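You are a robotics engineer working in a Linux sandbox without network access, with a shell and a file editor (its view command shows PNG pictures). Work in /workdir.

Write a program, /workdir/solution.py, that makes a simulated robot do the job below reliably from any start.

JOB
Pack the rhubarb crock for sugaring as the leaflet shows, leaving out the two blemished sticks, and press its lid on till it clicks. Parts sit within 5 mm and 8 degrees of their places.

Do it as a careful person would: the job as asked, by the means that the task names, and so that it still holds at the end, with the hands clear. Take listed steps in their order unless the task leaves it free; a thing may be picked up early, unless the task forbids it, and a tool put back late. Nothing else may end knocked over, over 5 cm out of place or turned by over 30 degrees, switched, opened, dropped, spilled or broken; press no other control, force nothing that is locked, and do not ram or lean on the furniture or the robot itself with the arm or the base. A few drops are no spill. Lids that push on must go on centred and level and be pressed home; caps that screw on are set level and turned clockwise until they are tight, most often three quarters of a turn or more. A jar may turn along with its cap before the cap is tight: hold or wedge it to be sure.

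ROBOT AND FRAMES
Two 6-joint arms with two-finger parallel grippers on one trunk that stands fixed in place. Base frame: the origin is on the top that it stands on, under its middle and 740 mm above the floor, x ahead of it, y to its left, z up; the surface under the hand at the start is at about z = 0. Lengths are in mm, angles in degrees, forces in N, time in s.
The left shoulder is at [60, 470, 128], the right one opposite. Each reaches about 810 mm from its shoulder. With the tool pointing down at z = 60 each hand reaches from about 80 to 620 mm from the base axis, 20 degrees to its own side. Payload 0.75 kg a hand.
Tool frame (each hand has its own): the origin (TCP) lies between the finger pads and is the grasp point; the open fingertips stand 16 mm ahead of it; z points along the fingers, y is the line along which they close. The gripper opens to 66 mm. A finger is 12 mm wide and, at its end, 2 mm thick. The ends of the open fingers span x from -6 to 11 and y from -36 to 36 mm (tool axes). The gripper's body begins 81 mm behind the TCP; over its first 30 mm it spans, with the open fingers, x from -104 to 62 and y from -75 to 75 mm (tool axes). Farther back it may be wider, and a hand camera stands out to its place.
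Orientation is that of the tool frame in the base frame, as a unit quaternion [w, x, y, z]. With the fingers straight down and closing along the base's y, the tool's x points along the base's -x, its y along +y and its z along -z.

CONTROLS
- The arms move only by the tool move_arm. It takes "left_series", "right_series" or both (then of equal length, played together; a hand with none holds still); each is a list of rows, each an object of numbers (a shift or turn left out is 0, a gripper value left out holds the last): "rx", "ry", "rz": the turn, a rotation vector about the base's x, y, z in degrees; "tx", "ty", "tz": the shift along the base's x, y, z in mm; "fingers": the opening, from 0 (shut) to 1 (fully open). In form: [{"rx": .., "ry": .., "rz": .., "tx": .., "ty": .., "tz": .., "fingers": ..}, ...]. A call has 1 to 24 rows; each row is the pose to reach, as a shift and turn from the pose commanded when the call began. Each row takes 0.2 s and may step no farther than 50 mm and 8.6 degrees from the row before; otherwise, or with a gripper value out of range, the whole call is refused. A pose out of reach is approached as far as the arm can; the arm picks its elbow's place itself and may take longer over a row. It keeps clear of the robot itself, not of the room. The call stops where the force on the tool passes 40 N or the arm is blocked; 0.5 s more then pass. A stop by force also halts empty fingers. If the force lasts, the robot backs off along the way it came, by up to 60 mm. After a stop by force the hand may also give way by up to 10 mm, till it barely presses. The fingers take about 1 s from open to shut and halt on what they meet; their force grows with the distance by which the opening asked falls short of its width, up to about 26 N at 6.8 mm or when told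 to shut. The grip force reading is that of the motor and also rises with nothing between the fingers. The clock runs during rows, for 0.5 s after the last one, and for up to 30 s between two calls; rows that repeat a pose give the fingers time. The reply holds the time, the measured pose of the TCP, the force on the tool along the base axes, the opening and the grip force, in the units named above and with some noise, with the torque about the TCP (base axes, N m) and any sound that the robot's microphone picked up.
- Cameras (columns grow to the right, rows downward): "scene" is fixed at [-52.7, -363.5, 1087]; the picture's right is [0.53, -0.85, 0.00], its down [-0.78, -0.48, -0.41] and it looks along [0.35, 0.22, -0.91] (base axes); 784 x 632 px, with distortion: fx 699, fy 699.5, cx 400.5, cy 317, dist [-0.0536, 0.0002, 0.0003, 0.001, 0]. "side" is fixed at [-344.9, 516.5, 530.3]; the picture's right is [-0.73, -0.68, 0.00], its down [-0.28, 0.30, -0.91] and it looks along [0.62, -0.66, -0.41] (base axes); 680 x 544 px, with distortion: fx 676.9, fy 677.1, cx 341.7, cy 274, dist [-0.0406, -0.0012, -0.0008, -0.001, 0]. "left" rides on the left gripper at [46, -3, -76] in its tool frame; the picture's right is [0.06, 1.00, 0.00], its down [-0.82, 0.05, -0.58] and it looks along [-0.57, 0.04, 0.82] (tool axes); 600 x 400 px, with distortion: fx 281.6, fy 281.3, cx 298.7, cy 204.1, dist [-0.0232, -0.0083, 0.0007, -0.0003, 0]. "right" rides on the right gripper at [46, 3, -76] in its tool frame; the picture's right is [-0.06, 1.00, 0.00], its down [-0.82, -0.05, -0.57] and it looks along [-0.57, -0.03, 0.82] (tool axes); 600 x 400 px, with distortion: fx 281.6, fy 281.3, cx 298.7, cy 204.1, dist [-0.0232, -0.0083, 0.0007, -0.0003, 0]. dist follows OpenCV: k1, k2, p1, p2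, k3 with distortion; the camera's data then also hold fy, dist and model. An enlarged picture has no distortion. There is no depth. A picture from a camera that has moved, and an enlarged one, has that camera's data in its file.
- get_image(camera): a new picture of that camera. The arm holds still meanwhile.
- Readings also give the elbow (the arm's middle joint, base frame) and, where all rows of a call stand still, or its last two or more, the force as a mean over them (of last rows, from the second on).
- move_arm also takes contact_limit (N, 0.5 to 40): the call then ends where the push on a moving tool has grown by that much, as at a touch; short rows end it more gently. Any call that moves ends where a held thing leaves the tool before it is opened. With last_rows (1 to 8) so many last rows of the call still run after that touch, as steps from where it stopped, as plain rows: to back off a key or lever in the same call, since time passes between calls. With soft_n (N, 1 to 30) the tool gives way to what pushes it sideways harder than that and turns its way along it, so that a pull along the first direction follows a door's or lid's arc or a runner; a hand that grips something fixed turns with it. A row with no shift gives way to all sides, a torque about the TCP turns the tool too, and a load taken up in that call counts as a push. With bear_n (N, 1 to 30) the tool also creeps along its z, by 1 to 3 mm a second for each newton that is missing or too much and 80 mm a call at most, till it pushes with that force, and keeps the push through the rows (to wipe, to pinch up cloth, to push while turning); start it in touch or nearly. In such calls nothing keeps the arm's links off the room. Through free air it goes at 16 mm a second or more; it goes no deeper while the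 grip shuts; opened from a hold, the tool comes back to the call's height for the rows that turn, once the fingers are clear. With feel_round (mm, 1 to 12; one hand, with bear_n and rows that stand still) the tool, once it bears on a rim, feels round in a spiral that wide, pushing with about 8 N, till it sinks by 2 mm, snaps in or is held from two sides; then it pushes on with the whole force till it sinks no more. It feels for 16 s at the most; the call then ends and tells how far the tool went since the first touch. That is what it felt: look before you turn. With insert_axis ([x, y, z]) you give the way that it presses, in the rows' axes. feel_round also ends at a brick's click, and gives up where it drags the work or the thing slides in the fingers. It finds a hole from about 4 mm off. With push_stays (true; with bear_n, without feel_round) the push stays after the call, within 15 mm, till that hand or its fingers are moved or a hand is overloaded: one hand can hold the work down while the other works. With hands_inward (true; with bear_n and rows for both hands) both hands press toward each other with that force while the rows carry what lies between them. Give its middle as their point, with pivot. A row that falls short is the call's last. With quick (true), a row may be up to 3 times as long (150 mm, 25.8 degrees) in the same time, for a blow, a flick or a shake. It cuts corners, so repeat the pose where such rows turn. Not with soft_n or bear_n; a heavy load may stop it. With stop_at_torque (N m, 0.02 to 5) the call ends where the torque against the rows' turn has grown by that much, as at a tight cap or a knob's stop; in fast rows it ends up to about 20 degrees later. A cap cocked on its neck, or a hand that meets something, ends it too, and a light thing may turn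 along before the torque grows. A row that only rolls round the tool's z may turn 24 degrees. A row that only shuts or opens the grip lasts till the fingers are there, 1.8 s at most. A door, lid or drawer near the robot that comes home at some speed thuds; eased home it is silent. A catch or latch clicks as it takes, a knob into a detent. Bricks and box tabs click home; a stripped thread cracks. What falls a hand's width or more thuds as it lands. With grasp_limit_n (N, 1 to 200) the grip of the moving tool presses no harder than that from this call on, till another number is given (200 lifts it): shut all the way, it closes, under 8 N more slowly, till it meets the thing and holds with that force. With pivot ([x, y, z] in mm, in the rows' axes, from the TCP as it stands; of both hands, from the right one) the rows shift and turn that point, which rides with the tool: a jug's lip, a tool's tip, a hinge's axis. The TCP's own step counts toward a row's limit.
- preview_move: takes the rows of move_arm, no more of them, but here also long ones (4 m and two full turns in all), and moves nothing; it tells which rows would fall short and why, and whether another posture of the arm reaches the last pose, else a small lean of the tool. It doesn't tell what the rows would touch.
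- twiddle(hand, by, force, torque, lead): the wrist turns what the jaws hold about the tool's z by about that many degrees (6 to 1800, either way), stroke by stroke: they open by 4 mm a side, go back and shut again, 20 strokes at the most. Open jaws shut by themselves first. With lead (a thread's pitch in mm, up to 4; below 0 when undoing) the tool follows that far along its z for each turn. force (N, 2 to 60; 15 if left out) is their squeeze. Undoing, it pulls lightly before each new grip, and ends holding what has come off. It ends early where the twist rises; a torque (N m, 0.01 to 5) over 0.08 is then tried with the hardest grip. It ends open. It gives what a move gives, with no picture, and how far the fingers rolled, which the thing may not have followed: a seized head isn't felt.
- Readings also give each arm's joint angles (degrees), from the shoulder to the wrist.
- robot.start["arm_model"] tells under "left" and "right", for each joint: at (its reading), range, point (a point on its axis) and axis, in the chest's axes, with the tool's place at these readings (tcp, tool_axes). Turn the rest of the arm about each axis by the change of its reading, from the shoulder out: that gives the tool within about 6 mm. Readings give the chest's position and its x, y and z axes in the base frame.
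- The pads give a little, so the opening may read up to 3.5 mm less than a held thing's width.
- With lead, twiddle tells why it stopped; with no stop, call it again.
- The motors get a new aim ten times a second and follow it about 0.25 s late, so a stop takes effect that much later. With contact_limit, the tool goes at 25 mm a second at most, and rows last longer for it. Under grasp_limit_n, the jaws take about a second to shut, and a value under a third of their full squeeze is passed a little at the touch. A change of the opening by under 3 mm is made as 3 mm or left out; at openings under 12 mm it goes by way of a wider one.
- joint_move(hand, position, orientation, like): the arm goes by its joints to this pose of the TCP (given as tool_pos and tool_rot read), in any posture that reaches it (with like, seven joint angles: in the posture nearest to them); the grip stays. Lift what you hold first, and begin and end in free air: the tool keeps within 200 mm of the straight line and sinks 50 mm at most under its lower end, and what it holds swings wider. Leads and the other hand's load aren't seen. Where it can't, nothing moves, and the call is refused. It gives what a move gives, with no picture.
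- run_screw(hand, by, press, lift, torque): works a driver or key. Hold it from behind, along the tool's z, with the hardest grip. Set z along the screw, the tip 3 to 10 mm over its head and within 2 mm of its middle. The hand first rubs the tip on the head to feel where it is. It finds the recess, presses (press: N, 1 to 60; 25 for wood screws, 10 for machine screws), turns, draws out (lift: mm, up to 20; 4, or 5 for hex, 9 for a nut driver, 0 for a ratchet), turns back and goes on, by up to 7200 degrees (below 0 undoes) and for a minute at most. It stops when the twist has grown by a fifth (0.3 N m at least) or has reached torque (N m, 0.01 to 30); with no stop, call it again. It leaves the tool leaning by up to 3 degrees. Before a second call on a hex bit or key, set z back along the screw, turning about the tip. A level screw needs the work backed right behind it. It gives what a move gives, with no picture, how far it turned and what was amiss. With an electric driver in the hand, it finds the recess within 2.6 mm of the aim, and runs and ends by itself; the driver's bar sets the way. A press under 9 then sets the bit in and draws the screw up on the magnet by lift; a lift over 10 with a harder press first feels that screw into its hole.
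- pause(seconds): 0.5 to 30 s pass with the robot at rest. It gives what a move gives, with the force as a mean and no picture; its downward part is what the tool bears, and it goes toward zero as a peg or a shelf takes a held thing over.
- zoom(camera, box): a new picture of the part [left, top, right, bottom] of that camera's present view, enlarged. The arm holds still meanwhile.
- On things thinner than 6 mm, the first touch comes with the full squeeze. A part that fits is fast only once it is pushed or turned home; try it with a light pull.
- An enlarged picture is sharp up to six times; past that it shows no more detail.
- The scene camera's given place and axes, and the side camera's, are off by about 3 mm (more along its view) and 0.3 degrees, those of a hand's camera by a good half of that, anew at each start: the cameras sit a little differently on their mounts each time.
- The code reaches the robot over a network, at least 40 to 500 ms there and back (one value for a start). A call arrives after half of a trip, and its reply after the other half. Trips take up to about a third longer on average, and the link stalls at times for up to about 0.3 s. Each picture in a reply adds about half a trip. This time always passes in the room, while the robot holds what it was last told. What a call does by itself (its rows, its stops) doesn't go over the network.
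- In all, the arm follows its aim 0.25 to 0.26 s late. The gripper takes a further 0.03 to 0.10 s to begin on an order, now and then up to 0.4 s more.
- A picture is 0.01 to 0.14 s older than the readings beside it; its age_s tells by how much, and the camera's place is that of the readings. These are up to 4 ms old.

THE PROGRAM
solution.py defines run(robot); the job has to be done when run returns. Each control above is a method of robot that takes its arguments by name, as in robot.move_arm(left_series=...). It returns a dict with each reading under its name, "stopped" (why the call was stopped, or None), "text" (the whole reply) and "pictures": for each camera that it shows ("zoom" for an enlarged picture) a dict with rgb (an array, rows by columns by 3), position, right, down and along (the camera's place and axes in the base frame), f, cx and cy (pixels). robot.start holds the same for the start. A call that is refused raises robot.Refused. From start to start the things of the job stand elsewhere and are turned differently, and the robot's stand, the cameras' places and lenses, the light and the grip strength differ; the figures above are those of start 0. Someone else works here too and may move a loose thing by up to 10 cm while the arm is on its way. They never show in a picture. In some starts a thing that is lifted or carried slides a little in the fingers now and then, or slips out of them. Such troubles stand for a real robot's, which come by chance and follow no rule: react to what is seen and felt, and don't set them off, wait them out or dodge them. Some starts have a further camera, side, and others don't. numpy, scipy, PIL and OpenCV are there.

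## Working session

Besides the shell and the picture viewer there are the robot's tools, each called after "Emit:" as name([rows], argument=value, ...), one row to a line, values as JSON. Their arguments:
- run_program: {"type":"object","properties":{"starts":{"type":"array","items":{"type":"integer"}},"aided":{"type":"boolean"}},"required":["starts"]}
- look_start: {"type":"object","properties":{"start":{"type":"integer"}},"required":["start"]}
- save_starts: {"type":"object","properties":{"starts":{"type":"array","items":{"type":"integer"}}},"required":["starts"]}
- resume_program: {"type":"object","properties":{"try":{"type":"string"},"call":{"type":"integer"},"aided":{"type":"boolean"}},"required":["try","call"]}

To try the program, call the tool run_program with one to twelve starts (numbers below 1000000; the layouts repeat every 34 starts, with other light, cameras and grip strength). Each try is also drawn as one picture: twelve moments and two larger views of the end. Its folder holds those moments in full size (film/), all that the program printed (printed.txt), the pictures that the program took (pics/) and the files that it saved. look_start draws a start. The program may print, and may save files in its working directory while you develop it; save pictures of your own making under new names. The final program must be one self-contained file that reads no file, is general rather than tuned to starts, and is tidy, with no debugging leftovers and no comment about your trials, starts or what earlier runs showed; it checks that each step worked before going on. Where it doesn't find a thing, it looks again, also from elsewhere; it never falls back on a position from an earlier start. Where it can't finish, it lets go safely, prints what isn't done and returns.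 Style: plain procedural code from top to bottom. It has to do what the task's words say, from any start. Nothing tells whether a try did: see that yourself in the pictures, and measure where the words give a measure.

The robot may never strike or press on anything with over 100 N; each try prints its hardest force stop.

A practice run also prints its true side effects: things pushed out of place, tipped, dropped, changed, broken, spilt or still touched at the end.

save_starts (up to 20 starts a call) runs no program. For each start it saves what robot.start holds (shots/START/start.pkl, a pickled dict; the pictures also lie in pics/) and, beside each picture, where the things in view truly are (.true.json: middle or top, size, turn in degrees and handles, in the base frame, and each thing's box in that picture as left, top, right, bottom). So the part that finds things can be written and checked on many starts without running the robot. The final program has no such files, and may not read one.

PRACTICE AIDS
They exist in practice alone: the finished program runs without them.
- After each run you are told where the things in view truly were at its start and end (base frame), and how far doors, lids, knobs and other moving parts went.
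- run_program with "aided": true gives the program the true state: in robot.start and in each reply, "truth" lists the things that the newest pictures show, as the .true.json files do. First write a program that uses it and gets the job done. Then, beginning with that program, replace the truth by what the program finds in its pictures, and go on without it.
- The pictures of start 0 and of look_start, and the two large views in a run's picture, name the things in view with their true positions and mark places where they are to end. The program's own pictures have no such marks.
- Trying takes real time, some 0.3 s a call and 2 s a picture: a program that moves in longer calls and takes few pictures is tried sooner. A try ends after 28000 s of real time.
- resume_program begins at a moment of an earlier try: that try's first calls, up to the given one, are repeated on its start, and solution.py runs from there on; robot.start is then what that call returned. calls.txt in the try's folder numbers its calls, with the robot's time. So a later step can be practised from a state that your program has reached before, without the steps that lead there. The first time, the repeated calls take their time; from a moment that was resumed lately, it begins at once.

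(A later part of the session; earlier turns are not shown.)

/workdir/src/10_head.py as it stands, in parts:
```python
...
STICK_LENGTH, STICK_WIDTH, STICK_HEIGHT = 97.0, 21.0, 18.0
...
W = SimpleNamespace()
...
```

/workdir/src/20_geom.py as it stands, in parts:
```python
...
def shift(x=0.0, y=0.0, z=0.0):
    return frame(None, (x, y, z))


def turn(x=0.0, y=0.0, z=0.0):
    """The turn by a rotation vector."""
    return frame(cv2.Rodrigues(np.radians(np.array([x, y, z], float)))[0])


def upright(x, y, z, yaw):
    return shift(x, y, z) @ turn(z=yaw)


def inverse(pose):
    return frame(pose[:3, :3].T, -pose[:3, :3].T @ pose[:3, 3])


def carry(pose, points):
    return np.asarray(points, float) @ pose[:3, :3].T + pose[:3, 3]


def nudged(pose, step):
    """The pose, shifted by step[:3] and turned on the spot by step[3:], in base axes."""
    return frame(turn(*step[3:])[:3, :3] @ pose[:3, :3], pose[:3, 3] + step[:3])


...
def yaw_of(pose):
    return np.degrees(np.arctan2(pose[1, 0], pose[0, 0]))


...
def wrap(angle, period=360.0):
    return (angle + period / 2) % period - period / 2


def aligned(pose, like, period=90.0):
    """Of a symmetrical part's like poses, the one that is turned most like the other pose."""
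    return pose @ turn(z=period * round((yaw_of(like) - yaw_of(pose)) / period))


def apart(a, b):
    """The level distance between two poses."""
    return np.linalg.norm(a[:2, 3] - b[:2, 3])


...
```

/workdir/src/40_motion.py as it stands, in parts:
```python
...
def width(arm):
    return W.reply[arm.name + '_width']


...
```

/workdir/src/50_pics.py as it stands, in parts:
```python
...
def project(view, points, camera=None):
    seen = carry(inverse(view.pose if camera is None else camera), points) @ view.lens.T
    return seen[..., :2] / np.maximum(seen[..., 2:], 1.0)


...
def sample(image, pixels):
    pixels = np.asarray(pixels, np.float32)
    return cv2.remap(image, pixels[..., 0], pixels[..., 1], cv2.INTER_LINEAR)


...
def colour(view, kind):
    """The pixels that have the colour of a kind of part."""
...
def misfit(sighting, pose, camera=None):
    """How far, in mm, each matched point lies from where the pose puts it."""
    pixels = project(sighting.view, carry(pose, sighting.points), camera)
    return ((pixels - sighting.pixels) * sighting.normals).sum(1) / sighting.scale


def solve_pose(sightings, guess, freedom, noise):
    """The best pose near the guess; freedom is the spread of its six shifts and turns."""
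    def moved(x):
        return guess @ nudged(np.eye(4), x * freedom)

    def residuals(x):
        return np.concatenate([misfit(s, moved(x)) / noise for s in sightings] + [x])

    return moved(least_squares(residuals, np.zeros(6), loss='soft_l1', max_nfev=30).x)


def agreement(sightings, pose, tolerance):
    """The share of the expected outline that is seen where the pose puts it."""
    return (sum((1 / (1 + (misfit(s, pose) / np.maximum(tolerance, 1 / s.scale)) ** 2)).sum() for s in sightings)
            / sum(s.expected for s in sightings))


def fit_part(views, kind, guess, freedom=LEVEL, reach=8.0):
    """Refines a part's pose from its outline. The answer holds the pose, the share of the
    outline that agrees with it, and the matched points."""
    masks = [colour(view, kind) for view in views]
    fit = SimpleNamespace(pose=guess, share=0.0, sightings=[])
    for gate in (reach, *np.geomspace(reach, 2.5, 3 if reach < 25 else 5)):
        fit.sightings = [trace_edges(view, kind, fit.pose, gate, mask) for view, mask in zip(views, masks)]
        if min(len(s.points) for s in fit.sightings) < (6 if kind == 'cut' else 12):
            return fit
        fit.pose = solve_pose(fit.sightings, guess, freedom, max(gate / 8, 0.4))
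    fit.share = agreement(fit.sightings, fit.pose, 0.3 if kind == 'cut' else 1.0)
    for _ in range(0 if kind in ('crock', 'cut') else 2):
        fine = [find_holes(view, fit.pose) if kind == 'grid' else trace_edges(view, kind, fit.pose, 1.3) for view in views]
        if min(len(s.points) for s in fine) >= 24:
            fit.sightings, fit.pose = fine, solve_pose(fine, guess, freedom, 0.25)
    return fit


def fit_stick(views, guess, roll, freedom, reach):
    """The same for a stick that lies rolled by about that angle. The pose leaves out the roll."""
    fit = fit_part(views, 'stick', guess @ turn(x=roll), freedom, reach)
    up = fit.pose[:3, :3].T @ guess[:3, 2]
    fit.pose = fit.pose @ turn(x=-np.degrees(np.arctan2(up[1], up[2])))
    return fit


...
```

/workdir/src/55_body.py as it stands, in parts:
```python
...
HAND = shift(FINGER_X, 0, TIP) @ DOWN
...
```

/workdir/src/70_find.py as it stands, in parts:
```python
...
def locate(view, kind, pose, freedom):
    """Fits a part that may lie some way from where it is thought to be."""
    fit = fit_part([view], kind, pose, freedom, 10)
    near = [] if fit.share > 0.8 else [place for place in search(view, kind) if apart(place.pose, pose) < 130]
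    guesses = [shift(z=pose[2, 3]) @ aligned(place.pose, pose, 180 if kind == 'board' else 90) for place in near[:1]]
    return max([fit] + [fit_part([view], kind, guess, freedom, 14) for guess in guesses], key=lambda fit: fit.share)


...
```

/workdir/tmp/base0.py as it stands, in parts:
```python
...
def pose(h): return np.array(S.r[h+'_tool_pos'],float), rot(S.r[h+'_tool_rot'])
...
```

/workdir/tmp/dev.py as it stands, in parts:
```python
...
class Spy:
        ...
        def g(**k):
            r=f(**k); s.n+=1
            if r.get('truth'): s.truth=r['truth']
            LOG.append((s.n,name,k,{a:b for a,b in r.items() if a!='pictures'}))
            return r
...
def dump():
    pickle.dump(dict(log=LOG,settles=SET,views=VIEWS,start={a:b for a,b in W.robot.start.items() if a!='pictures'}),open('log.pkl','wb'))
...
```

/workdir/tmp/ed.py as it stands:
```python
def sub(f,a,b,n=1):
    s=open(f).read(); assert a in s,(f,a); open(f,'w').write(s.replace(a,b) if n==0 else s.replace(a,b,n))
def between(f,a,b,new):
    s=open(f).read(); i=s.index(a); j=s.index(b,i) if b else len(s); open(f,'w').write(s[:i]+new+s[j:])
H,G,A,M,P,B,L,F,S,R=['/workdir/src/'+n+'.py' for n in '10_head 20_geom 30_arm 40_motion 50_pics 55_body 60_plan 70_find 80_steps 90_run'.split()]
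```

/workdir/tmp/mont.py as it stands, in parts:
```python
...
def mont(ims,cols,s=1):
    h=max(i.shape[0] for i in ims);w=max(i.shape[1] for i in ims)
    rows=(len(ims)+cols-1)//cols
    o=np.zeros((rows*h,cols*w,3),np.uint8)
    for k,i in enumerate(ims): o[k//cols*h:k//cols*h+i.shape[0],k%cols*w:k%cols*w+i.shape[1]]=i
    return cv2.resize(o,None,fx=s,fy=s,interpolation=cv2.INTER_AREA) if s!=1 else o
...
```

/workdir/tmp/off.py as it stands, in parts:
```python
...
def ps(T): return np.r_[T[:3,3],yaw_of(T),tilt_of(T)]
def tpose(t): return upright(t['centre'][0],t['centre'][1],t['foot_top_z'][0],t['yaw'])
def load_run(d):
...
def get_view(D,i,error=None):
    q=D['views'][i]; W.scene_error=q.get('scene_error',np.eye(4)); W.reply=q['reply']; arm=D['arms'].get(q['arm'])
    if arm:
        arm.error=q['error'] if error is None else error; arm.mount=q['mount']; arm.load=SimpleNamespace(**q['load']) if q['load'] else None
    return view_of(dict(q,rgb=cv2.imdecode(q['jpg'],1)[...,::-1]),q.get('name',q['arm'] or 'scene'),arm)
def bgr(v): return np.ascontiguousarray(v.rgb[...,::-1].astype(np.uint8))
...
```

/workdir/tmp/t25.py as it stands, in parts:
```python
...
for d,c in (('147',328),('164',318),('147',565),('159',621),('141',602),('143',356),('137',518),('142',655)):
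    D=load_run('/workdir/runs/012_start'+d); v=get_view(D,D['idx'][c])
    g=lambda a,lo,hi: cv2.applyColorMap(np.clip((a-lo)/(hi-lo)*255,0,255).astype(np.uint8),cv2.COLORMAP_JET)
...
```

```bash
cd /workdir/tmp && cat > t26.py <<'EOF'
from off import *
def truth_at(D,call):
    for n,name,k,r in D['log']:
        if n==call: return r.get('truth',[])
# collect all in-hand stick views with their true tilt
out=[]
for d in sorted(glob.glob('/workdir/runs/012*')):
    D=load_run(d); V=D['views']; W.parts=[]
    for i,q in enumerate(V):
        w=q['where']; T=[t for t in truth_at(D,q['call']) or [] if t['name'].startswith('sound')]
        if not T or q['arm'] is None: continue
        if w[2]=='check_load' and q['load']['kind']=='stick':
            v=get_view(D,i); g=v.tool@v.arm.load.held
            t=min(T,key=lambda t:np.linalg.norm(t['centre']-g[:3,3]))
            h=HAND@v.arm.load.held
            out.append((d[-3:],q['call'],q['arm'],w[3],t['tilt'],round(width(v.arm),1),np.round(ps(h),1)))
for o in out:
    if o[4]>25 or o[3]=='turn_over': print(o)
print(len(out))
pickle.dump(out,open('loads.pkl','wb'))
EOF
python3 t26.py | head -40; cat mont.py
```

```text
('137', 164, 'left', 'take', 27, 19.6, array([14. ,  0. ,  1.3,  0. ,  1.2]))
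('137', 567, 'left', 'take', 29, 20.9, array([-0.9,  0. ,  5.7,  0. ,  0.1]))
('147', 328, 'left', 'take', 166, 20.1, array([44.6,  0. , -7. ,  0. ,  0.6]))
('147', 565, 'right', 'take', 168, 19.5, array([ 25.3,   0. , -14.1,   0. ,  30.2]))
('147', 582, 'right', 'turn_over', 88, 18.9, array([-28. ,   0. , -12.9,   0. ,  29.6]))
('149', 441, 'left', 'take', 167, 19.4, array([16.3,  0. ,  6.5,  0. ,  0.7]))
('149', 488, 'right', 'take', 170, 18.8, array([ 24.7,   0. , -13.9,   0. ,  30.4]))
('149', 507, 'right', 'turn_over', 90, 18.8, array([-30.2,   0. , -13. ,   0. ,  29.5]))
('159', 597, 'left', 'take', 167, 19.2, array([15.9,  0. ,  5. ,  0. ,  0.3]))
('159', 621, 'right', 'take', 167, 19.5, array([ 28.2,   0. , -14. ,   0. ,  30.9]))
('159', 636, 'right', 'turn_over', 90, 18.5, array([-28.7,   0. , -13.1,   0. ,  29.4]))
('164', 318, 'right', 'take', 165, 18.6, array([41.6,  0. , -4.1,  0. ,  7.8]))
('164', 337, 'right', 'take', 167, 19.6, array([ 27.8,   0. , -13.2,   0. ,  30.1]))
('164', 357, 'right', 'turn_over', 88, 18.8, array([-29.1,   0. , -11.8,   0. ,  28.9]))
232
import pickle,sys,numpy as np,cv2
def mont(ims,cols,s=1):
    h=max(i.shape[0] for i in ims);w=max(i.shape[1] for i in ims)
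    rows=(len(ims)+cols-1)//cols
    o=np.zeros((rows*h,cols*w,3),np.uint8)
    for k,i in enumerate(ims): o[k//cols*h:k//cols*h+i.shape[0],k%cols*w:k%cols*w+i.shape[1]]=i
    return cv2.resize(o,None,fx=s,fy=s,interpolation=cv2.INTER_AREA) if s!=1 else o
if __name__=='__main__':
  for g in range(0,40,6):
    ims=[]
    for k in range(g,min(g+6,40)):
        s=pickle.load(open(f'shots/{k}/start.pkl','rb'))
        im=s['pictures']['scene']['rgb'][...,::-1].copy()
        cv2.putText(im,str(k)+(' side' if 'side' in s['pictures'] else ''),(10,30),0,1,(0,255,255),2)
        ims.append(im)
    cv2.imwrite(f'tmp/m{g}.png',mont(ims,3,0.85))
```

```bash
cd /workdir/tmp && cat > t27.py <<'EOF'
from off import *
ims=[]
L=pickle.load(open('loads.pkl','rb'))
sel=[('147',328),('149',441),('159',597),('164',318),('147',565),('149',488),('159',621),('164',337)]
ups=[(o[0],o[1]) for o in L if o[4]<20 and o[2]=='right' and o[3]=='take' and 28<o[6][0]<36][::40][:4]
for d,c in sel+ups:
    D=load_run('/workdir/runs/012_start'+d); i=D['idx'][c]
    row=[]
    for j in (i-2,i):
        v=get_view(D,j)
        im=cv2.convertScaleAbs(bgr(v),alpha=1.4); cv2.putText(im,d+' %d'%D['views'][j]['call'],(165,15),0,.5,(0,255,255))
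        row.append(im[:,160:440])
    ims.append(np.hstack(row))
cv2.imwrite('a.png',mont(ims,4,0.9))
EOF
python3 t27.py
```

```text
(no output)
```

View /workdir/tmp/a.png

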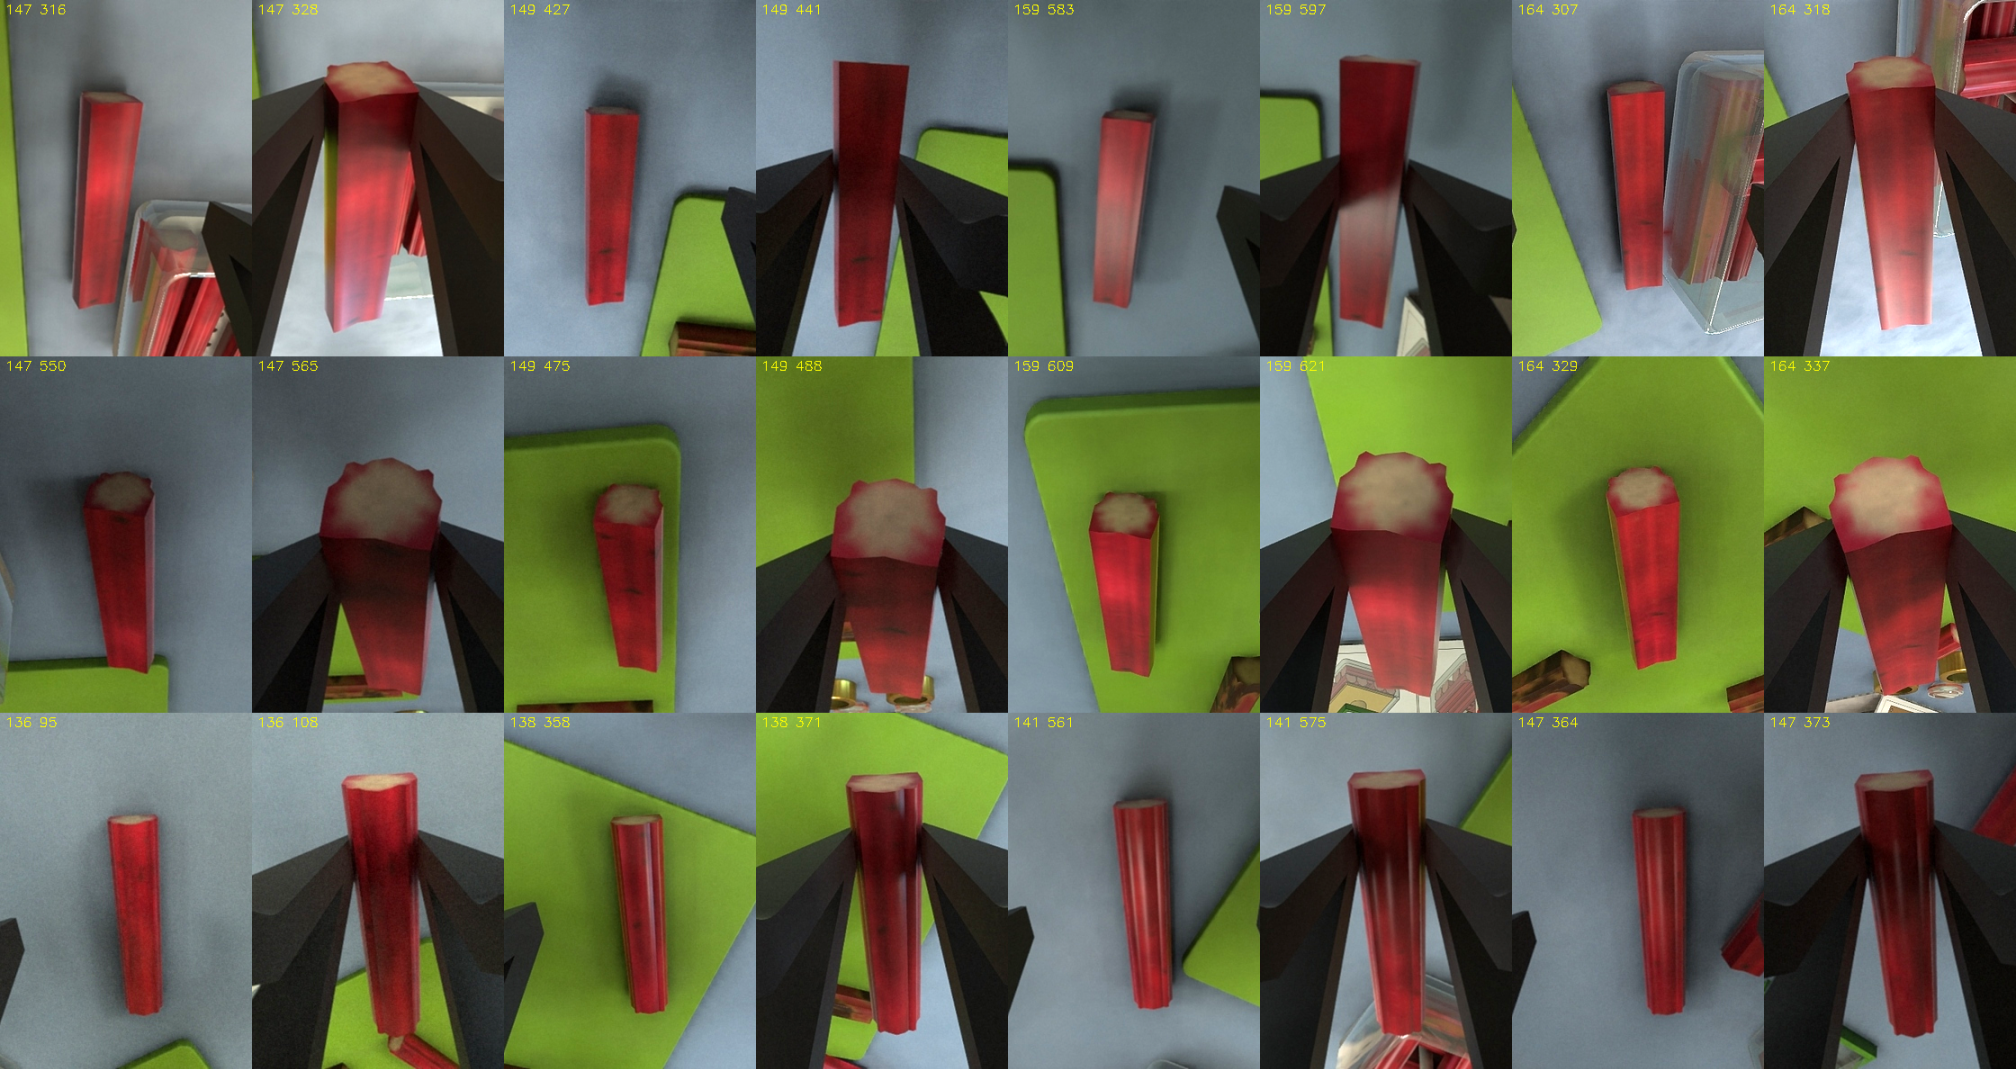

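```bash
cd /workdir/tmp && python3 - <<'EOF'
exec(open('/workdir/tmp/ed.py').read())
between(P,'def solve_pose(','def agreement(','''def solve_pose(sightings, guess, freedom, noise, swell=0.0):
    """The best pose near the guess. Freedom is the spread of its six shifts and turns, swell that of its width."""
    def moved(x):
        return guess @ nudged(np.eye(4), x[:6] * freedom)

    def residuals(x):
        return np.concatenate([misfit(s, moved(x) * (1, 1 + x[6] * swell, 1, 1)) / noise for s in sightings] + [x])

    return moved(least_squares(residuals, np.zeros(7), loss='soft_l1', max_nfev=30).x)


''')
sub(P,"fit = SimpleNamespace(pose=guess, share=0.0, sightings=[])","fit, swell = SimpleNamespace(pose=guess, share=0.0, sightings=[]), 0.05 * (kind == 'stick')")
sub(P,"solve_pose(fit.sightings, guess, freedom, max(gate / 8, 0.4))","solve_pose(fit.sightings, guess, freedom, max(gate / 8, 0.4), swell)")
sub(P,"solve_pose(fine, guess, freedom, 0.25)","solve_pose(fine, guess, freedom, 0.25, swell)")
EOF
cat > t28.py <<'EOF'
from off import *
def truth_at(D,call):
    for n,name,k,r in D['log']:
        if n==call: return r.get('truth',[])
def profile(view,pose,end,lanes):
    along=np.linspace(-15,15,61)
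    pts=np.array([[(end*(STICK_LENGTH/2+a),y,0) for a in along] for y in lanes])
    rays=project(view,carry(pose,pts)); 
    ins=sample(colour(view,'stick'),rays); clear=sample(view.clear,rays)
    leaves=(ins[:,:-1]>=.5)&(ins[:,1:]<.5)
    return np.where(leaves.any(1),along[leaves.argmax(1)],np.nan)
lanes=np.arange(-10,10.1,1)
out=[]
for d in sorted(glob.glob('/workdir/runs/012*')):
    D=load_run(d); V=D['views']; W.parts=[]
    for i,q in enumerate(V):
        w=q['where']; T=[t for t in truth_at(D,q['call']) or [] if t['name'].startswith('sound')]
        if not T or q['arm'] is None: continue
        if w[2]=='check_load' and q['load']['kind']=='stick':
            v=get_view(D,i); g=v.tool@v.arm.load.held; what='load'
            t=min(T,key=lambda t:np.linalg.norm(t['centre']-g[:3,3]))
            if w[3]=='turn_over': continue
            f=fit_stick([v],g,0,np.array([8,1,1.2,8,4,2]),8)
        elif w[2]=='take':
            v=get_view(D,i); what='look' if V[i-1]['where'][2]!='take' or v.tool[2,3]>75 else 'near'
            ray=v.pose[:3,:3]@np.linalg.inv(v.lens)@(300,200,1); hit=v.pose[:3,3]+ray*(12-v.pose[2,3])/ray[2]
            t=min(T,key=lambda t:np.linalg.norm(t['centre']-hit))
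            if np.linalg.norm(t['centre']-hit)>35 or t['centre'][2]>19: continue
            g=upright(*t['centre'],t['yaw'])
            f=fit_stick([v],g,0,np.array([30,30,2,15,1.5 if (t['centre'][2]<9.5 or t['centre'][2]>16) else 5,20]),20)
        else: continue
        eye=carry(inverse(f.pose),v.pose[:3,3]); s=-np.sign(eye[0])
        out.append(dict(run=d[-3:],call=q['call'],what=what,tilt=t['tilt'],share=f.share,eye=eye,far=profile(v,f.pose,s,lanes),near=profile(v,f.pose,-s,lanes),pose=f.pose,guess=g,width=width(v.arm),true=t,tool=v.tool))
pickle.dump(out,open('prof.pkl','wb'))
EOF
time python3 t28.py
cat > t29.py <<'EOF'
import pickle,numpy as np
np.set_printoptions(precision=1,suppress=True,linewidth=200)
O=pickle.load(open('prof.pkl','rb'))
for what in ('look','near','load'):
    for fl in (0,1):
        S=[o for o in O if o['what']==what and (o['tilt']>90)==fl]
        print(what,fl,len(S),'share',np.percentile([o['share'] for o in S],[1,5,50])*10)
        F=np.array([(o['far']-o['far'][9:12].mean())/((abs(o['eye'][0])+48.5)/o['eye'][2]) for o in S])
        print(' med',np.nanmedian(F,0)); print(' p10',np.nanpercentile(F,10,0)); print(' p90',np.nanpercentile(F,90,0))
print(np.percentile([o['width'] for o in O if o['what']=='load'],[0,1,5,50,95,100]))
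EOF
python3 t29.py 2>/dev/null
```

```text
look 0 247 share [6.  6.3 7. ]
 med [-7.6 -3.7 -2.1 -1.8 -1.7 -1.4 -1.  -0.6  0.   0.   0.   0.  -0.4 -0.7 -1.1 -1.3 -1.4 -1.6 -2.1 -4.9 -8. ]
 p10 [-8.8 -5.3 -2.7 -2.4 -2.2 -2.  -1.4 -1.  -0.7 -0.4  0.  -0.4 -0.7 -1.3 -1.6 -2.  -2.2 -2.5 -3.2 -6.6 -9.2]
 p90 [-6.5 -2.6 -1.3 -1.1 -1.1 -1.  -0.4  0.   0.2  0.2  0.2  0.2  0.  -0.2 -0.4 -0.7 -0.7 -0.7 -1.3 -3.1 -6.7]
look 1 13 share [4.1 4.1 4.5]
 med [-2.5 -1.4 -0.9 -0.8 -0.8 -0.5 -0.5 -0.5 -0.2 -0.1  0.   0.2  0.6  1.2  1.5  1.9  2.3  2.6  2.5  2.5  1.9]
 p10 [-9.3 -1.6 -1.4 -1.  -1.  -0.9 -0.9 -0.8 -0.6 -0.4 -0.2 -0.2 -0.6 -0.5 -1.  -0.8 -1.  -1.  -1.5 -1.7 -2. ]
 p90 [1.8 2.2 2.5 2.  2.  1.9 1.5 1.  0.8 0.4 0.1 0.4 0.9 1.2 1.9 2.5 2.6 3.2 2.9 3.2 2.6]
near 0 220 share [6.5 6.9 7.6]
 med [-7.8 -3.2 -2.  -1.8 -1.9 -1.6 -1.  -0.5 -0.3  0.   0.   0.  -0.5 -0.8 -1.2 -1.6 -1.6 -1.6 -2.1 -5.6 -7.9]
 p10 [-8.8 -5.6 -2.7 -2.4 -2.3 -2.  -1.4 -0.9 -0.5 -0.2  0.  -0.3 -0.7 -1.1 -1.6 -2.2 -2.2 -2.2 -2.9 -7.  -9. ]
 p90 [-7.1 -2.4 -1.5 -1.3 -1.4 -1.2 -0.6 -0.2  0.   0.2  0.3  0.2  0.  -0.5 -0.8 -1.  -1.1 -1.  -1.3 -2.9 -7.1]
near 1 7 share [3.8 3.8 4.8]
 med [-1.7 -1.2 -1.  -1.  -0.2  0.9  0.8  0.6  0.3  0.  -0.1  0.   0.4  0.6  0.9  1.   1.2  1.2  1.2  1.2  1.1]
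 p10 [-1.7 -1.2 -1.2 -1.2 -0.3 -0.3 -0.3 -0.6 -0.3 -0.3 -0.2 -0.3 -0.3 -0.5 -0.5 -0.9 -0.9 -0.9 -1.2 -1.5 -1.8]
 p90 [ 0.8 -1.2 -0.8 -0.8  2.3  2.4  2.   1.7  0.9  0.3  0.1  0.3  1.   1.5  2.   2.5  3.   3.3  3.5  3.5  3.5]
load 0 220 share [4.8 5.8 8.6]
 med [-9.3 -6.  -2.  -1.7 -1.8 -1.7 -1.1 -0.6 -0.3  0.   0.1 -0.1 -0.5 -0.8 -1.4 -1.9 -2.  -1.9 -2.5 -6.9 -9.1]
 p10 [-19.6  -7.5  -2.9  -2.3  -2.4  -2.2  -1.5  -0.9  -0.5  -0.3   0.   -0.3  -0.8  -1.3  -1.9  -2.3  -2.4  -2.4  -3.6  -8.  -17.9]
 p90 [-7.6 -2.7 -1.5 -1.2 -1.2 -1.2 -0.7 -0.4  0.   0.2  0.3  0.1  0.  -0.4 -0.9 -1.5 -1.5 -1.5 -1.9 -3.2 -7.8]
load 1 8 share [3.1 3.2 4.3]
 med [-0.1  2.6  1.8  2.5  2.1  1.4  1.   0.7  0.  -0.1  0.   0.3  0.4  0.4  0.  -0.2 -0.2 -0.6 -0.5 -0.5 -1.3]
 p10 [-9.4 -0.5 -0.3 -0.1  0.1  0.2 -0.  -0.4 -0.2 -0.6 -0.1 -0.3 -0.4 -0.4 -0.8 -0.8 -0.8 -0.9 -1.2 -1.5 -2.3]
 p90 [2.3 5.1 3.1 4.9 4.5 3.7 3.  2.3 0.7 0.3 0.2 0.4 0.9 1.5 1.6 1.7 2.  2.2 2.3 2.3 1.8]
[18.3 18.5 18.6 18.8 19.2 20.9]
real	0m37.746s
user	0m37.687s
sys	0m0.228s
```

```bash
cd /workdir/tmp && cat > t29.py <<'EOF'
import pickle,numpy as np
np.set_printoptions(precision=1,suppress=True,linewidth=200)
O=pickle.load(open('prof.pkl','rb'))
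def bulge(o):
    p=o['far']; return (p[9:12].mean()-np.r_[p[2:5],p[16:19]].mean())/((abs(o['eye'][0])+48.5)/o['eye'][2])
for what in ('look','near','load'):
    for fl in (0,1):
        S=[o for o in O if o['what']==what and (o['tilt']>90)==fl]
        b=np.array([bulge(o) for o in S])
        print(what,fl,len(S),'nan',np.isnan(b).sum(),np.sort(b[~np.isnan(b)])[:8] if not fl else np.sort(b), np.nanpercentile(b,[50,95,100]))
        if not fl: print('   ',[(S[k]['run'],S[k]['call'],S[k]['tilt']) for k in np.argsort(np.nan_to_num(b,nan=-9))[:8]])
EOF
python3 t29.py 2>/dev/null
```

```text
look 0 247 nan 10 [0.4 0.6 0.6 0.7 0.7 0.8 0.8 0.9] [1.8 2.5 3. ]
    [('138', 275, 0), ('141', 234, 0), ('139', 119, 0), ('141', 375, 0), ('141', 152, 0), ('139', 99, 0), ('143', 474, 0), ('141', 611, 0)]
look 1 13 nan 5 [-0.9 -0.8 -0.8 -0.8 -0.8 -0.8 -0.5 -0.3  nan  nan  nan  nan  nan] [-0.8 -0.4 -0.3]
near 0 220 nan 0 [1.  1.  1.  1.  1.1 1.1 1.2 1.2] [1.8 2.4 2.7]
    [('142', 601, 0), ('141', 379, 0), ('141', 156, 0), ('137', 491, 0), ('141', 174, 0), ('164', 508, 0), ('147', 102, 0), ('136', 547, 0)]
near 1 7 nan 5 [-1.2 -1.2  nan  nan  nan  nan  nan] [-1.2 -1.2 -1.2]
load 0 220 nan 56 [-0.2 -0.1  0.1  0.1  0.2  0.5  0.7  0.9] [2.  2.6 3.1]
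    [('136', 108, 0), ('136', 158, 0), ('136', 330, 0), ('136', 280, 1), ('136', 532, 0), ('136', 420, 1), ('137', 261, 1), ('137', 186, 0)]
load 1 8 nan 5 [-1.2 -1.  -0.9  nan  nan  nan  nan  nan] [-1.  -0.9 -0.9]
```

```bash
cd /workdir/tmp && python3 - <<'EOF'
import pickle,glob,numpy as np,os
for d in sorted(glob.glob('/workdir/runs/0[01]*')):
    if not os.path.exists(d+'/log.pkl'): continue
    D=pickle.load(open(d+'/log.pkl','rb')); L=D['log']
    for j,(n,name,k,r) in enumerate(L):
        if r.get('stopped') :
            a='left' if 'left_series' in k else 'right'
            print(d[-12:],n,r['time_s'],a,r['stopped'][:70],r[a+'_tool_pos'],r[a+'_width'],r.get('heard'))
EOF
cd /workdir; grep -h "TROUBLE" runs/012*/dev.txt | cut -d' ' -f2- | sort | uniq -c | sort -rn | head -20
cat runs/012*/dev.txt | grep " crock [01]" | head -3
```

```text
     40 TROUBLE the weight did not go down into its place
      6 TROUBLE the left arm could not be calibrated
      4 TROUBLE row 1 steps farther than a row can; nothing moved
      2 TROUBLE there is no free place to lay a stick
      2 TROUBLE the grid did not go down into its place
      1 TROUBLE the weight slipped out of the fingers
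      1 TROUBLE the weight is not where it was
      1 TROUBLE the stick does not lie in the hand as it should
18 crock 0.86 [ 0.8  0.2 -1.1  0.2] 86
35 crock 0.55 [-0.2  0.1  1.1  0.3] 24
52 crock 0.8 [ 0.1 -0.2 -0.1  0.1] 87Traceback (most recent call last):
  File "<stdin>", line 4, in <module>
TypeError: list indices must be integers or slices, not str
```

```bash
cd /workdir; sed -n 1,75p runs/012_start143/dev.txt | cut -c1-200
```

```text
0 STEP finding the parts ()
4 survey []
4 STEP calibrating the arm 
6 sight right grid 0.99 [20.6 -1.8  3.6 -1.7 -3.8  4.3]
8 sight right grid 0.99 [ 0.3  3.  -0.5 -0.5 -0.4  0.1]
11 sight right grid 0.99 [ 0.3  1.6  0.9  0.  -0.1 -0. ]
13 sight right grid 0.99 [ 0.1  0.4 -0.   0.1  0.2  0. ]
15 sight right grid 0.97 [ 0.4  0.1 -0.2 -0.   0.3  0. ]
15 sighted 5 0.1 [-2.7  5.7  0.   0.   0.   0.6] [-0.62 -0.49  0.49  4.45 -0.02  2.5   0.06  0.03  0.16  0.3  -0.63  0.63  0.04 -0.14 -0.46 -0.23 -0.61  0.69  1.57 -0.39  0.44  0.36  0.05 -0.03 -0.  ]
15 STEP facing the crock ()
15 STEP the grid ()
17 crock 0.96 [-1.2 -0.7 -0.6  1.4] 87
17 TRUE top [ 5.9 -3.  -0.4] 
19 refit grid 0.98 [ 0.1 -0.1  0.3  0.   0.  -0. ] 0.0
23 refit grid 0.95 [-0.1 -0.   0.1  0.   0.   0. ] 0.0
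30 grip [-0.6 -0.2 -0.4  0.8 -0.2  0.5]
33 load grid 0.97 [0.2 0.6 0.5 0.1 0.1 0.2] 0 8.8
35 load grid 0.94 [ 0.8 -0.9 -3.2 -0.4 -0.  -0.3] 0 8.8
37 crock 0.83 [0.  0.  0.6 0. ] 32
46 lower 53.0 None [ 0.8  0.3  1.8  0.1 -0.3 -0. ] [-0.5, 2.2, 3.1]
47 lower 46.0 None [ 0.1 -0.2  1.   0.2 -0.1  0.1] [-0.1, 2.1, 3.9]
48 lower 13.0 None [-1.   1.7  0.9  0.3  0.2 -0. ] [-0.4, 1.5, 2.7]
53 lower 5.0 None [-0.5 -1.7 -2.4 -0.3  0.1  0.1] [0.0, 1.1, 3.8]
55 STEP checking the grid ()
57 crock 0.98 [ 0.  -0.1  0.  -0. ] 96
57 TRUE top [ 5.9 -2.9 -0.4] gr(1 2 40 y0 t0)
57 grid in 0.98 [ 0.2  1.5  5.5 -0.2  0.4 -0.1]
59 sight right grid 0.99 [-0.1 -0.  -0.1 -0.2  0.3  0. ]
61 sight right grid 0.98 [ 0.1  0.1  0.2  0.   0.3 -0. ]
61 sighted 2 0.03 [-0.6  0.1  0.   0.   0.  -0.1] [-0.52 -0.48  0.47  4.5  -0.08  2.66  0.05  0.05  0.17  0.4  -0.65  0.5   0.05 -0.24 -0.47 -0.18 -0.59  0.78  1.37 -0.38  0.5   0.32  0.05 -0.05 -0.  
63 crock 0.97 [-0.8  0.3  0.4 -0.1] 96
63 TRUE top [ 6.6 -3.2 -0.3] gr(1 2 40 y0 t0)
63 STEP layer 1 (0, -20.5, 25)
63 stick right crock [130.2  24.    9.  128.    0. ] 0.68
65 refit stick 0.95 [-1.8 -2.9 -2.2  2.2  1.7  0.9] 0.66
69 refit stick 0.93 [-0.2  0.4  0.3 -0.5 -0.4  0. ] -0.04
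77 grip [ 1.1 -0.1  1.1  0.2  0.1 -0.3]
80 load stick 0.73 [ 3.3 -1.1 -3.7  0.  -4.5  0.4] 1.04 18.7
80 held [35.8 -1.1  2.8  0.4  4.4] 1.04
85 stick right crock [245. -15.  17.   0.   0.] 0.36
87 refit stick 0.95 [-4.5 -0.3 -2.2 -0.   2.   0.3] 0.36
91 refit stick 0.89 [-0.8 -0.   0.5  0.  -1.6  0.1] 0.06
96 grip [-0.2  0.3  1.1  0.4  0.1 -0.1]
99 load stick 0.64 [ 0.7 -0.7 -2.2  0.  -3.9  0.7] 1.48 18.7
99 held [32.9 -0.7  4.3  0.7  4. ] 1.48
102 crock 0.91 [-1.6 -1.   0.2 -0.5] 38
103 TRUE hover [ 8.2 -2.2  0.1] gr(1 2 40 y0 t0) st(-2 -21 102 y0 t1)
112 release [-0.1  0.  -0.7 -0.1 -0.1 -0.3] 18.7
116 crock 0.98 [ 1.5  0.8 -0.4  0.4] 96
116 TRUE top [ 6.7 -3.  -0.3] gr(1 2 40 y0 t0) st(-4 -23 20 y1 t0)
116 STEP layer 1 (0, 20.5, 25)
116 stick right crock [ 300.3 -188.     9.   167.2    0. ] 0.33
118 refit stick 0.94 [ 1.3  0.6 -1.3  0.5  2.3  0.2] 2.95
122 refit stick 0.9 [ 0.1  0.1  0.3 -0.1 -0.3  0.1] 3.87
129 grip [-1.  -0.9  0.2  0.1 -0.1 -0.2]
132 load stick 0.71 [ 3.1 -1.4 -3.   0.  -3.9  0.2] -0.72 18.7
132 held [33.9 -1.4  2.7  0.2  3.9] -0.72
135 crock 0.84 [-2.  -0.3  0.4  0.3] 38
136 TRUE hover [ 8.8 -2.7 -0.6] gr(1 2 40 y0 t0) st(-4 -23 20 y1 t0) st(-4 22 97 y0 t3)
146 release [-0.7 -0.   0.4  0.1 -0.1  0.3] 17.5
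150 crock 0.96 [-7.4 -2.2 -0.6  1.4] 94
150 TRUE top [ 6.1 -2.5 -1. ] gr(3 -0 40 y0 t0) st(-1 -24 20 y2 t0) st(1 21 20 y1 t0)
150 STEP layer 1 (0,)
160 pushed [-0.2 -0.5  0.2 -0.1  0.1 -0.1]
162 pushed [-0.  -0.4 -0.4  0.2 -0.2  0.3]
166 crock 0.98 [-0.1  0.1  0.2  0.1] 96
166 TRUE top [ 6.2 -2.6 -1.1] gr(3 -0 40 y0 t0) st(-1 -42 20 y0 t0) st(2 40 20 y1 t0)
166 STEP layer 1 (0, -17.8, 28.5)
166 stick right crock [358.8 -29.8  17.   61.8   0. ] 0.03
168 refit stick 0.92 [-1.7  5.1 -2.4 -2.7  1.4  0.9] 1.13
172 refit stick 0.92 [-0.3 -0.6  0.4  0.7 -0.4 -0.1] 1.57
179 grip [ 0.1  0.2  0.3 -0.3  0.3 -0. ]
182 load stick 0.4 [ 3.   0.3 -2.2  0.  -2.7  0.5] 0.32 18.7
182 held [34.8  0.3  3.2  0.5  2.3] 0.32
189 stick right crock [245. -15.  17.   0.   0.] 0.36
```

```bash
cd /workdir/tmp && python3 - <<'EOF'
import pickle,glob,numpy as np,os
for d in sorted(glob.glob('/workdir/runs/01[12]*')):
    if not os.path.exists(d+'/log.pkl'): continue
    D=pickle.load(open(d+'/log.pkl','rb')); L=D['log']
    for j,(n,name,k,r) in enumerate(L):
        if r.get('stopped') :
            a='left' if 'left_series' in k else 'right'
            print(d[-12:],n,r['time_s'],a,r['stopped'][:70],r[a+'_tool_pos'],r[a+'_width'],r.get('heard'))
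EOF
cd /workdir; for d in runs/012*; do echo $d $(grep -B1 "TRUE hover" $d/dev.txt | grep " crock " | awk '{print $3}' | tr '\n' ' '); done; grep -B1 -h "TRUE hover" runs/012*/dev.txt | grep " crock " | tr -d '[]' | awk '{d=sqrt($4*$4+$5*$5); if (d>5) print}'
```

```text
012_start136 572 965.9 right stopped in row 1 (right hand): the force on the tool passed its limit  [305.1, -216.8, 56.3] 17.5 None
012_start136 713 1190.0 right stopped in row 1 (right hand): the force on the tool passed its limit  [338.4, -215.3, 61.1] 21.4 None
012_start136 788 1311.5 right stopped in row 5 (right hand): the held thing left the tool; the comma [347.8, -344.2, 87.7] 0.0 None
012_start137 496 649.6 left stopped in row 1 (left hand): the force on the tool passed its limit a [294.2, 239.4, 16.3] 37.4 None
012_start138 730 963.2 right stopped in row 1 (right hand): the force on the tool passed its limit  [239.2, -195.6, 72.0] 18.8 None
012_start139 397 532.8 right stopped in row 1 (right hand): the force on the tool passed its limit  [280.6, -95.1, 45.1] 18.9 None
012_start139 470 623.8 right stopped in row 1 (right hand): the force on the tool passed its limit  [241.6, -92.9, 67.3] 18.6 None
012_start139 602 795.6 right stopped in row 1 (right hand): the force on the tool passed its limit  [243.2, -94.4, 72.4] 18.9 None
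012_start142 316 490.7 right stopped in row 1 (right hand): the force on the tool passed its limit  [240.5, -99.6, 73.3] 18.6 None
012_start142 317 492.2 right stopped in row 2 (right hand): the force on the tool passed its limit  [242.4, -99.3, 71.3] 18.6 None
012_start147 325 532.7 left stopped in row 1 (left hand): the force on the tool passed its limit a [434.3, 18.8, 21.5] 38.1 None
012_start147 544 904.7 right stopped in row 1 (right hand): the force on the tool passed its limit  [359.2, -88.3, 69.0] 18.9 None
012_start149 136 193.8 right stopped in row 1 (right hand): the force on the tool passed its limit  [317.4, -144.3, 62.2] 18.6 None
012_start149 172 235.1 right stopped in row 1 (right hand): the force on the tool passed its limit  [318.8, -104.4, 52.5] 18.7 None
012_start149 225 303.0 right stopped in row 2 (right hand): the force on the tool passed its limit  [301.1, -135.8, 73.9] 18.0 None
012_start149 227 305.2 right stopped in row 2 (right hand): the force on the tool passed its limit  [302.8, -134.6, 58.8] 14.3 None
012_start149 260 343.1 right stopped in row 1 (right hand): the force on the tool passed its limit  [315.7, -107.8, 53.6] 18.5 None
012_start149 398 533.0 right stopped in row 1 (right hand): the force on the tool passed its limit  [308.5, -156.8, 65.0] 18.4 None
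012_start155 212 288.3 right stopped in row 1 (right hand): the force on the tool passed its limit  [303.9, -186.0, 53.1] 17.9 None
012_start159 260 338.6 right stopped in row 1 (right hand): the force on the tool passed its limit  [117.1, -141.0, 60.3] 18.5 None
012_start164 123 210.5 right stopped in row 1 (right hand): the force on the tool passed its limit  [261.8, -215.6, 66.9] 18.6 None
runs/012_start136 0.8 0.84 0.79 0.77 0.82 0.85 0.71 0.7
runs/012_start137 0.78 0.82 0.88 0.76 0.78 0.75 0.64 0.7
runs/012_start138 0.91 0.84 0.55 0.88 0.75 0.85 0.67 0.73
runs/012_start139 0.91 0.86 0.85 0.85 0.71 0.72 0.68 0.63
runs/012_start141 0.92 0.87 0.9 0.89 0.78 0.8 0.63 0.63
runs/012_start142 0.55 0.66 0.65 0.71 0.54 0.51 0.62 0.52
runs/012_start143 0.91 0.84 0.93 0.87 0.79 0.79 0.89 0.79
runs/012_start147 0.88 0.79 0.89 0.74 0.75 0.9 0.75 0.86
runs/012_start149 0.88 0.91 0.5 0.82 0.9 0.89
runs/012_start155 0.76 0.87 0.61
runs/012_start159 0.9 0.84 0.85 0.85 0.85 0.85 0.71
runs/012_start164 0.57 0.65 0.66 0.64 0.89 0.87 0.92 0.85
173 crock 0.55 -5.8  0.9  0.1  4.9 36
77 crock 0.55 -6.8  3.3 -0.3  5.8 33
377 crock 0.54  4.2 -3.7 -1.  -5.4 38
438 crock 0.51 -3.  -6.3  0.3  5.5 37
658 crock 0.52 -3.2 -5.8  0.3  5.5 37
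217 crock 0.5 -5.6  3.7  0.1  5.3 32
205 crock 0.61 -5.7  4.2  2.6  4.9 34
117 crock 0.57 -4.7  2.8  0.1  4.4 33
230 crock 0.66 -5.1  4.3  0.1  5.7 35
```

```bash
cd /workdir/tmp && cat > t30.py <<'EOF'
from off import *
def truth_at(D,call):
    for n,name,k,r in D['log']:
        if n==call: return r.get('truth',[])
out=[]; ims=[]
for d in sorted(glob.glob('/workdir/runs/012*')):
    D=load_run(d); V=D['views']; W.parts=[]; count=0
    for i,q in enumerate(V):
        w=q['where']
        if w[1:3]!=['measure_crock','view_crock'] or w[3] not in('lay_stick','spread_sticks'): continue
        T=truth_at(D,q['call']); c=[t for t in T if t['name']=='glass crock']
        v=get_view(D,i); fit=locate(v,'crock',shift(z=-q['crock'][2,3])@q['crock'],np.array([30,30,1,0,0,15]))
        if apart(fit.pose,q['crock'])>12: continue
        layer=count//5; count+=1
        if layer>1: continue
        C=aligned(tpose(c[0]),q['crock'])@turn(z=90*layer); F=fit.pose@turn(z=90*layer)
        st=[(*carry(inverse(C),t['centre']),wrap(t['yaw']-yaw_of(C),180),t['tilt']) for t in T if t['name'].startswith('sound') and np.hypot(*carry(inverse(C),t['centre'])[:2])<60]
        xs,ys=np.meshgrid(np.arange(-70,70.1,.5),np.arange(-70,70.1,.5))
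        px=project(v,carry(F,np.dstack([xs,ys,0*xs+11+18*layer+15])))
        px2=project(v,carry(F,np.dstack([xs,ys,0*xs+56])))
        out.append(dict(run=d[-3:],call=q['call'],layer=layer,step=(count-1)%5,sticks=np.array(st),light=sample(v.light,px),red=sample(v.red,px),rim=sample(v.red,px2),rimb=sample(v.blue,px2),rgb=sample(v.rgb,px2).astype(np.uint8),eye=carry(inverse(F),v.pose[:3,3])))
pickle.dump(out,open('tops.pkl','wb'))
EOF
time python3 t30.py; cat > t31.py <<'EOF'
from off import *
O=pickle.load(open('tops.pkl','rb')); ims=[]
for o in O:
    s=o['sticks']; bad=(s[:,4]>6)|(s[:,2]>41)
    if bad.any() and not any(p['run']==o['run'] and p['call']<o['call'] and ((p['sticks'][:,4]>6)|(p['sticks'][:,2]>41)).any() for p in O) or o['run']=='143' and o['layer']==1 and o['step'] in (0,2,4):
        im=cv2.convertScaleAbs(np.ascontiguousarray(o['rgb'][::-1,:,::-1]),alpha=1.3); im=cv2.resize(im,None,fx=1.4,fy=1.4); cv2.putText(im,'%s %d L%d s%d'%(o['run'],o['call'],o['layer'],o['step']),(3,14),0,.5,(0,255,255)); ims.append(im)
        print(o['run'],o['call'],o['eye'].round(),s[bad].round().tolist())
cv2.imwrite('a.png',mont(ims,4))
EOF
python3 t31.py
```

```text
136 516 [-61.  -3. 248.] [[-9.0, -23.0, 50.0, -2.0, 20.0]]
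137 461 [-58.  -2. 243.] [[-7.0, 24.0, 51.0, -1.0, 18.0]]
138 608 [-59.  -2. 243.] [[-10.0, 26.0, 51.0, -2.0, 19.0]]
139 474 [-62.   1. 246.] [[-6.0, 22.0, 51.0, 1.0, 17.0]]
141 404 [-64.   0. 246.] [[-7.0, -20.0, 51.0, -3.0, 17.0]]
142 92 [-54.   8. 244.] [[-11.0, -12.0, 44.0, -6.0, 107.0]]
143 372 [-61.   1. 247.] []
143 449 [-58.  -0. 250.] []
143 589 [-60.   4. 245.] []
147 391 [-62.   1. 246.] [[-7.0, -20.0, 51.0, -2.0, 18.0]]
149 231 [-70.   2. 247.] [[-10.0, -15.0, 44.0, -4.0, 89.0]]
155 216 [-69.   2. 250.] [[-6.0, -14.0, 42.0, 3.0, 28.0]]
159 580 [-63.   2. 247.] [[-6.0, -18.0, 51.0, 0.0, 17.0]]
real	0m21.030s
user	0m20.048s
sys	0m0.860s
```

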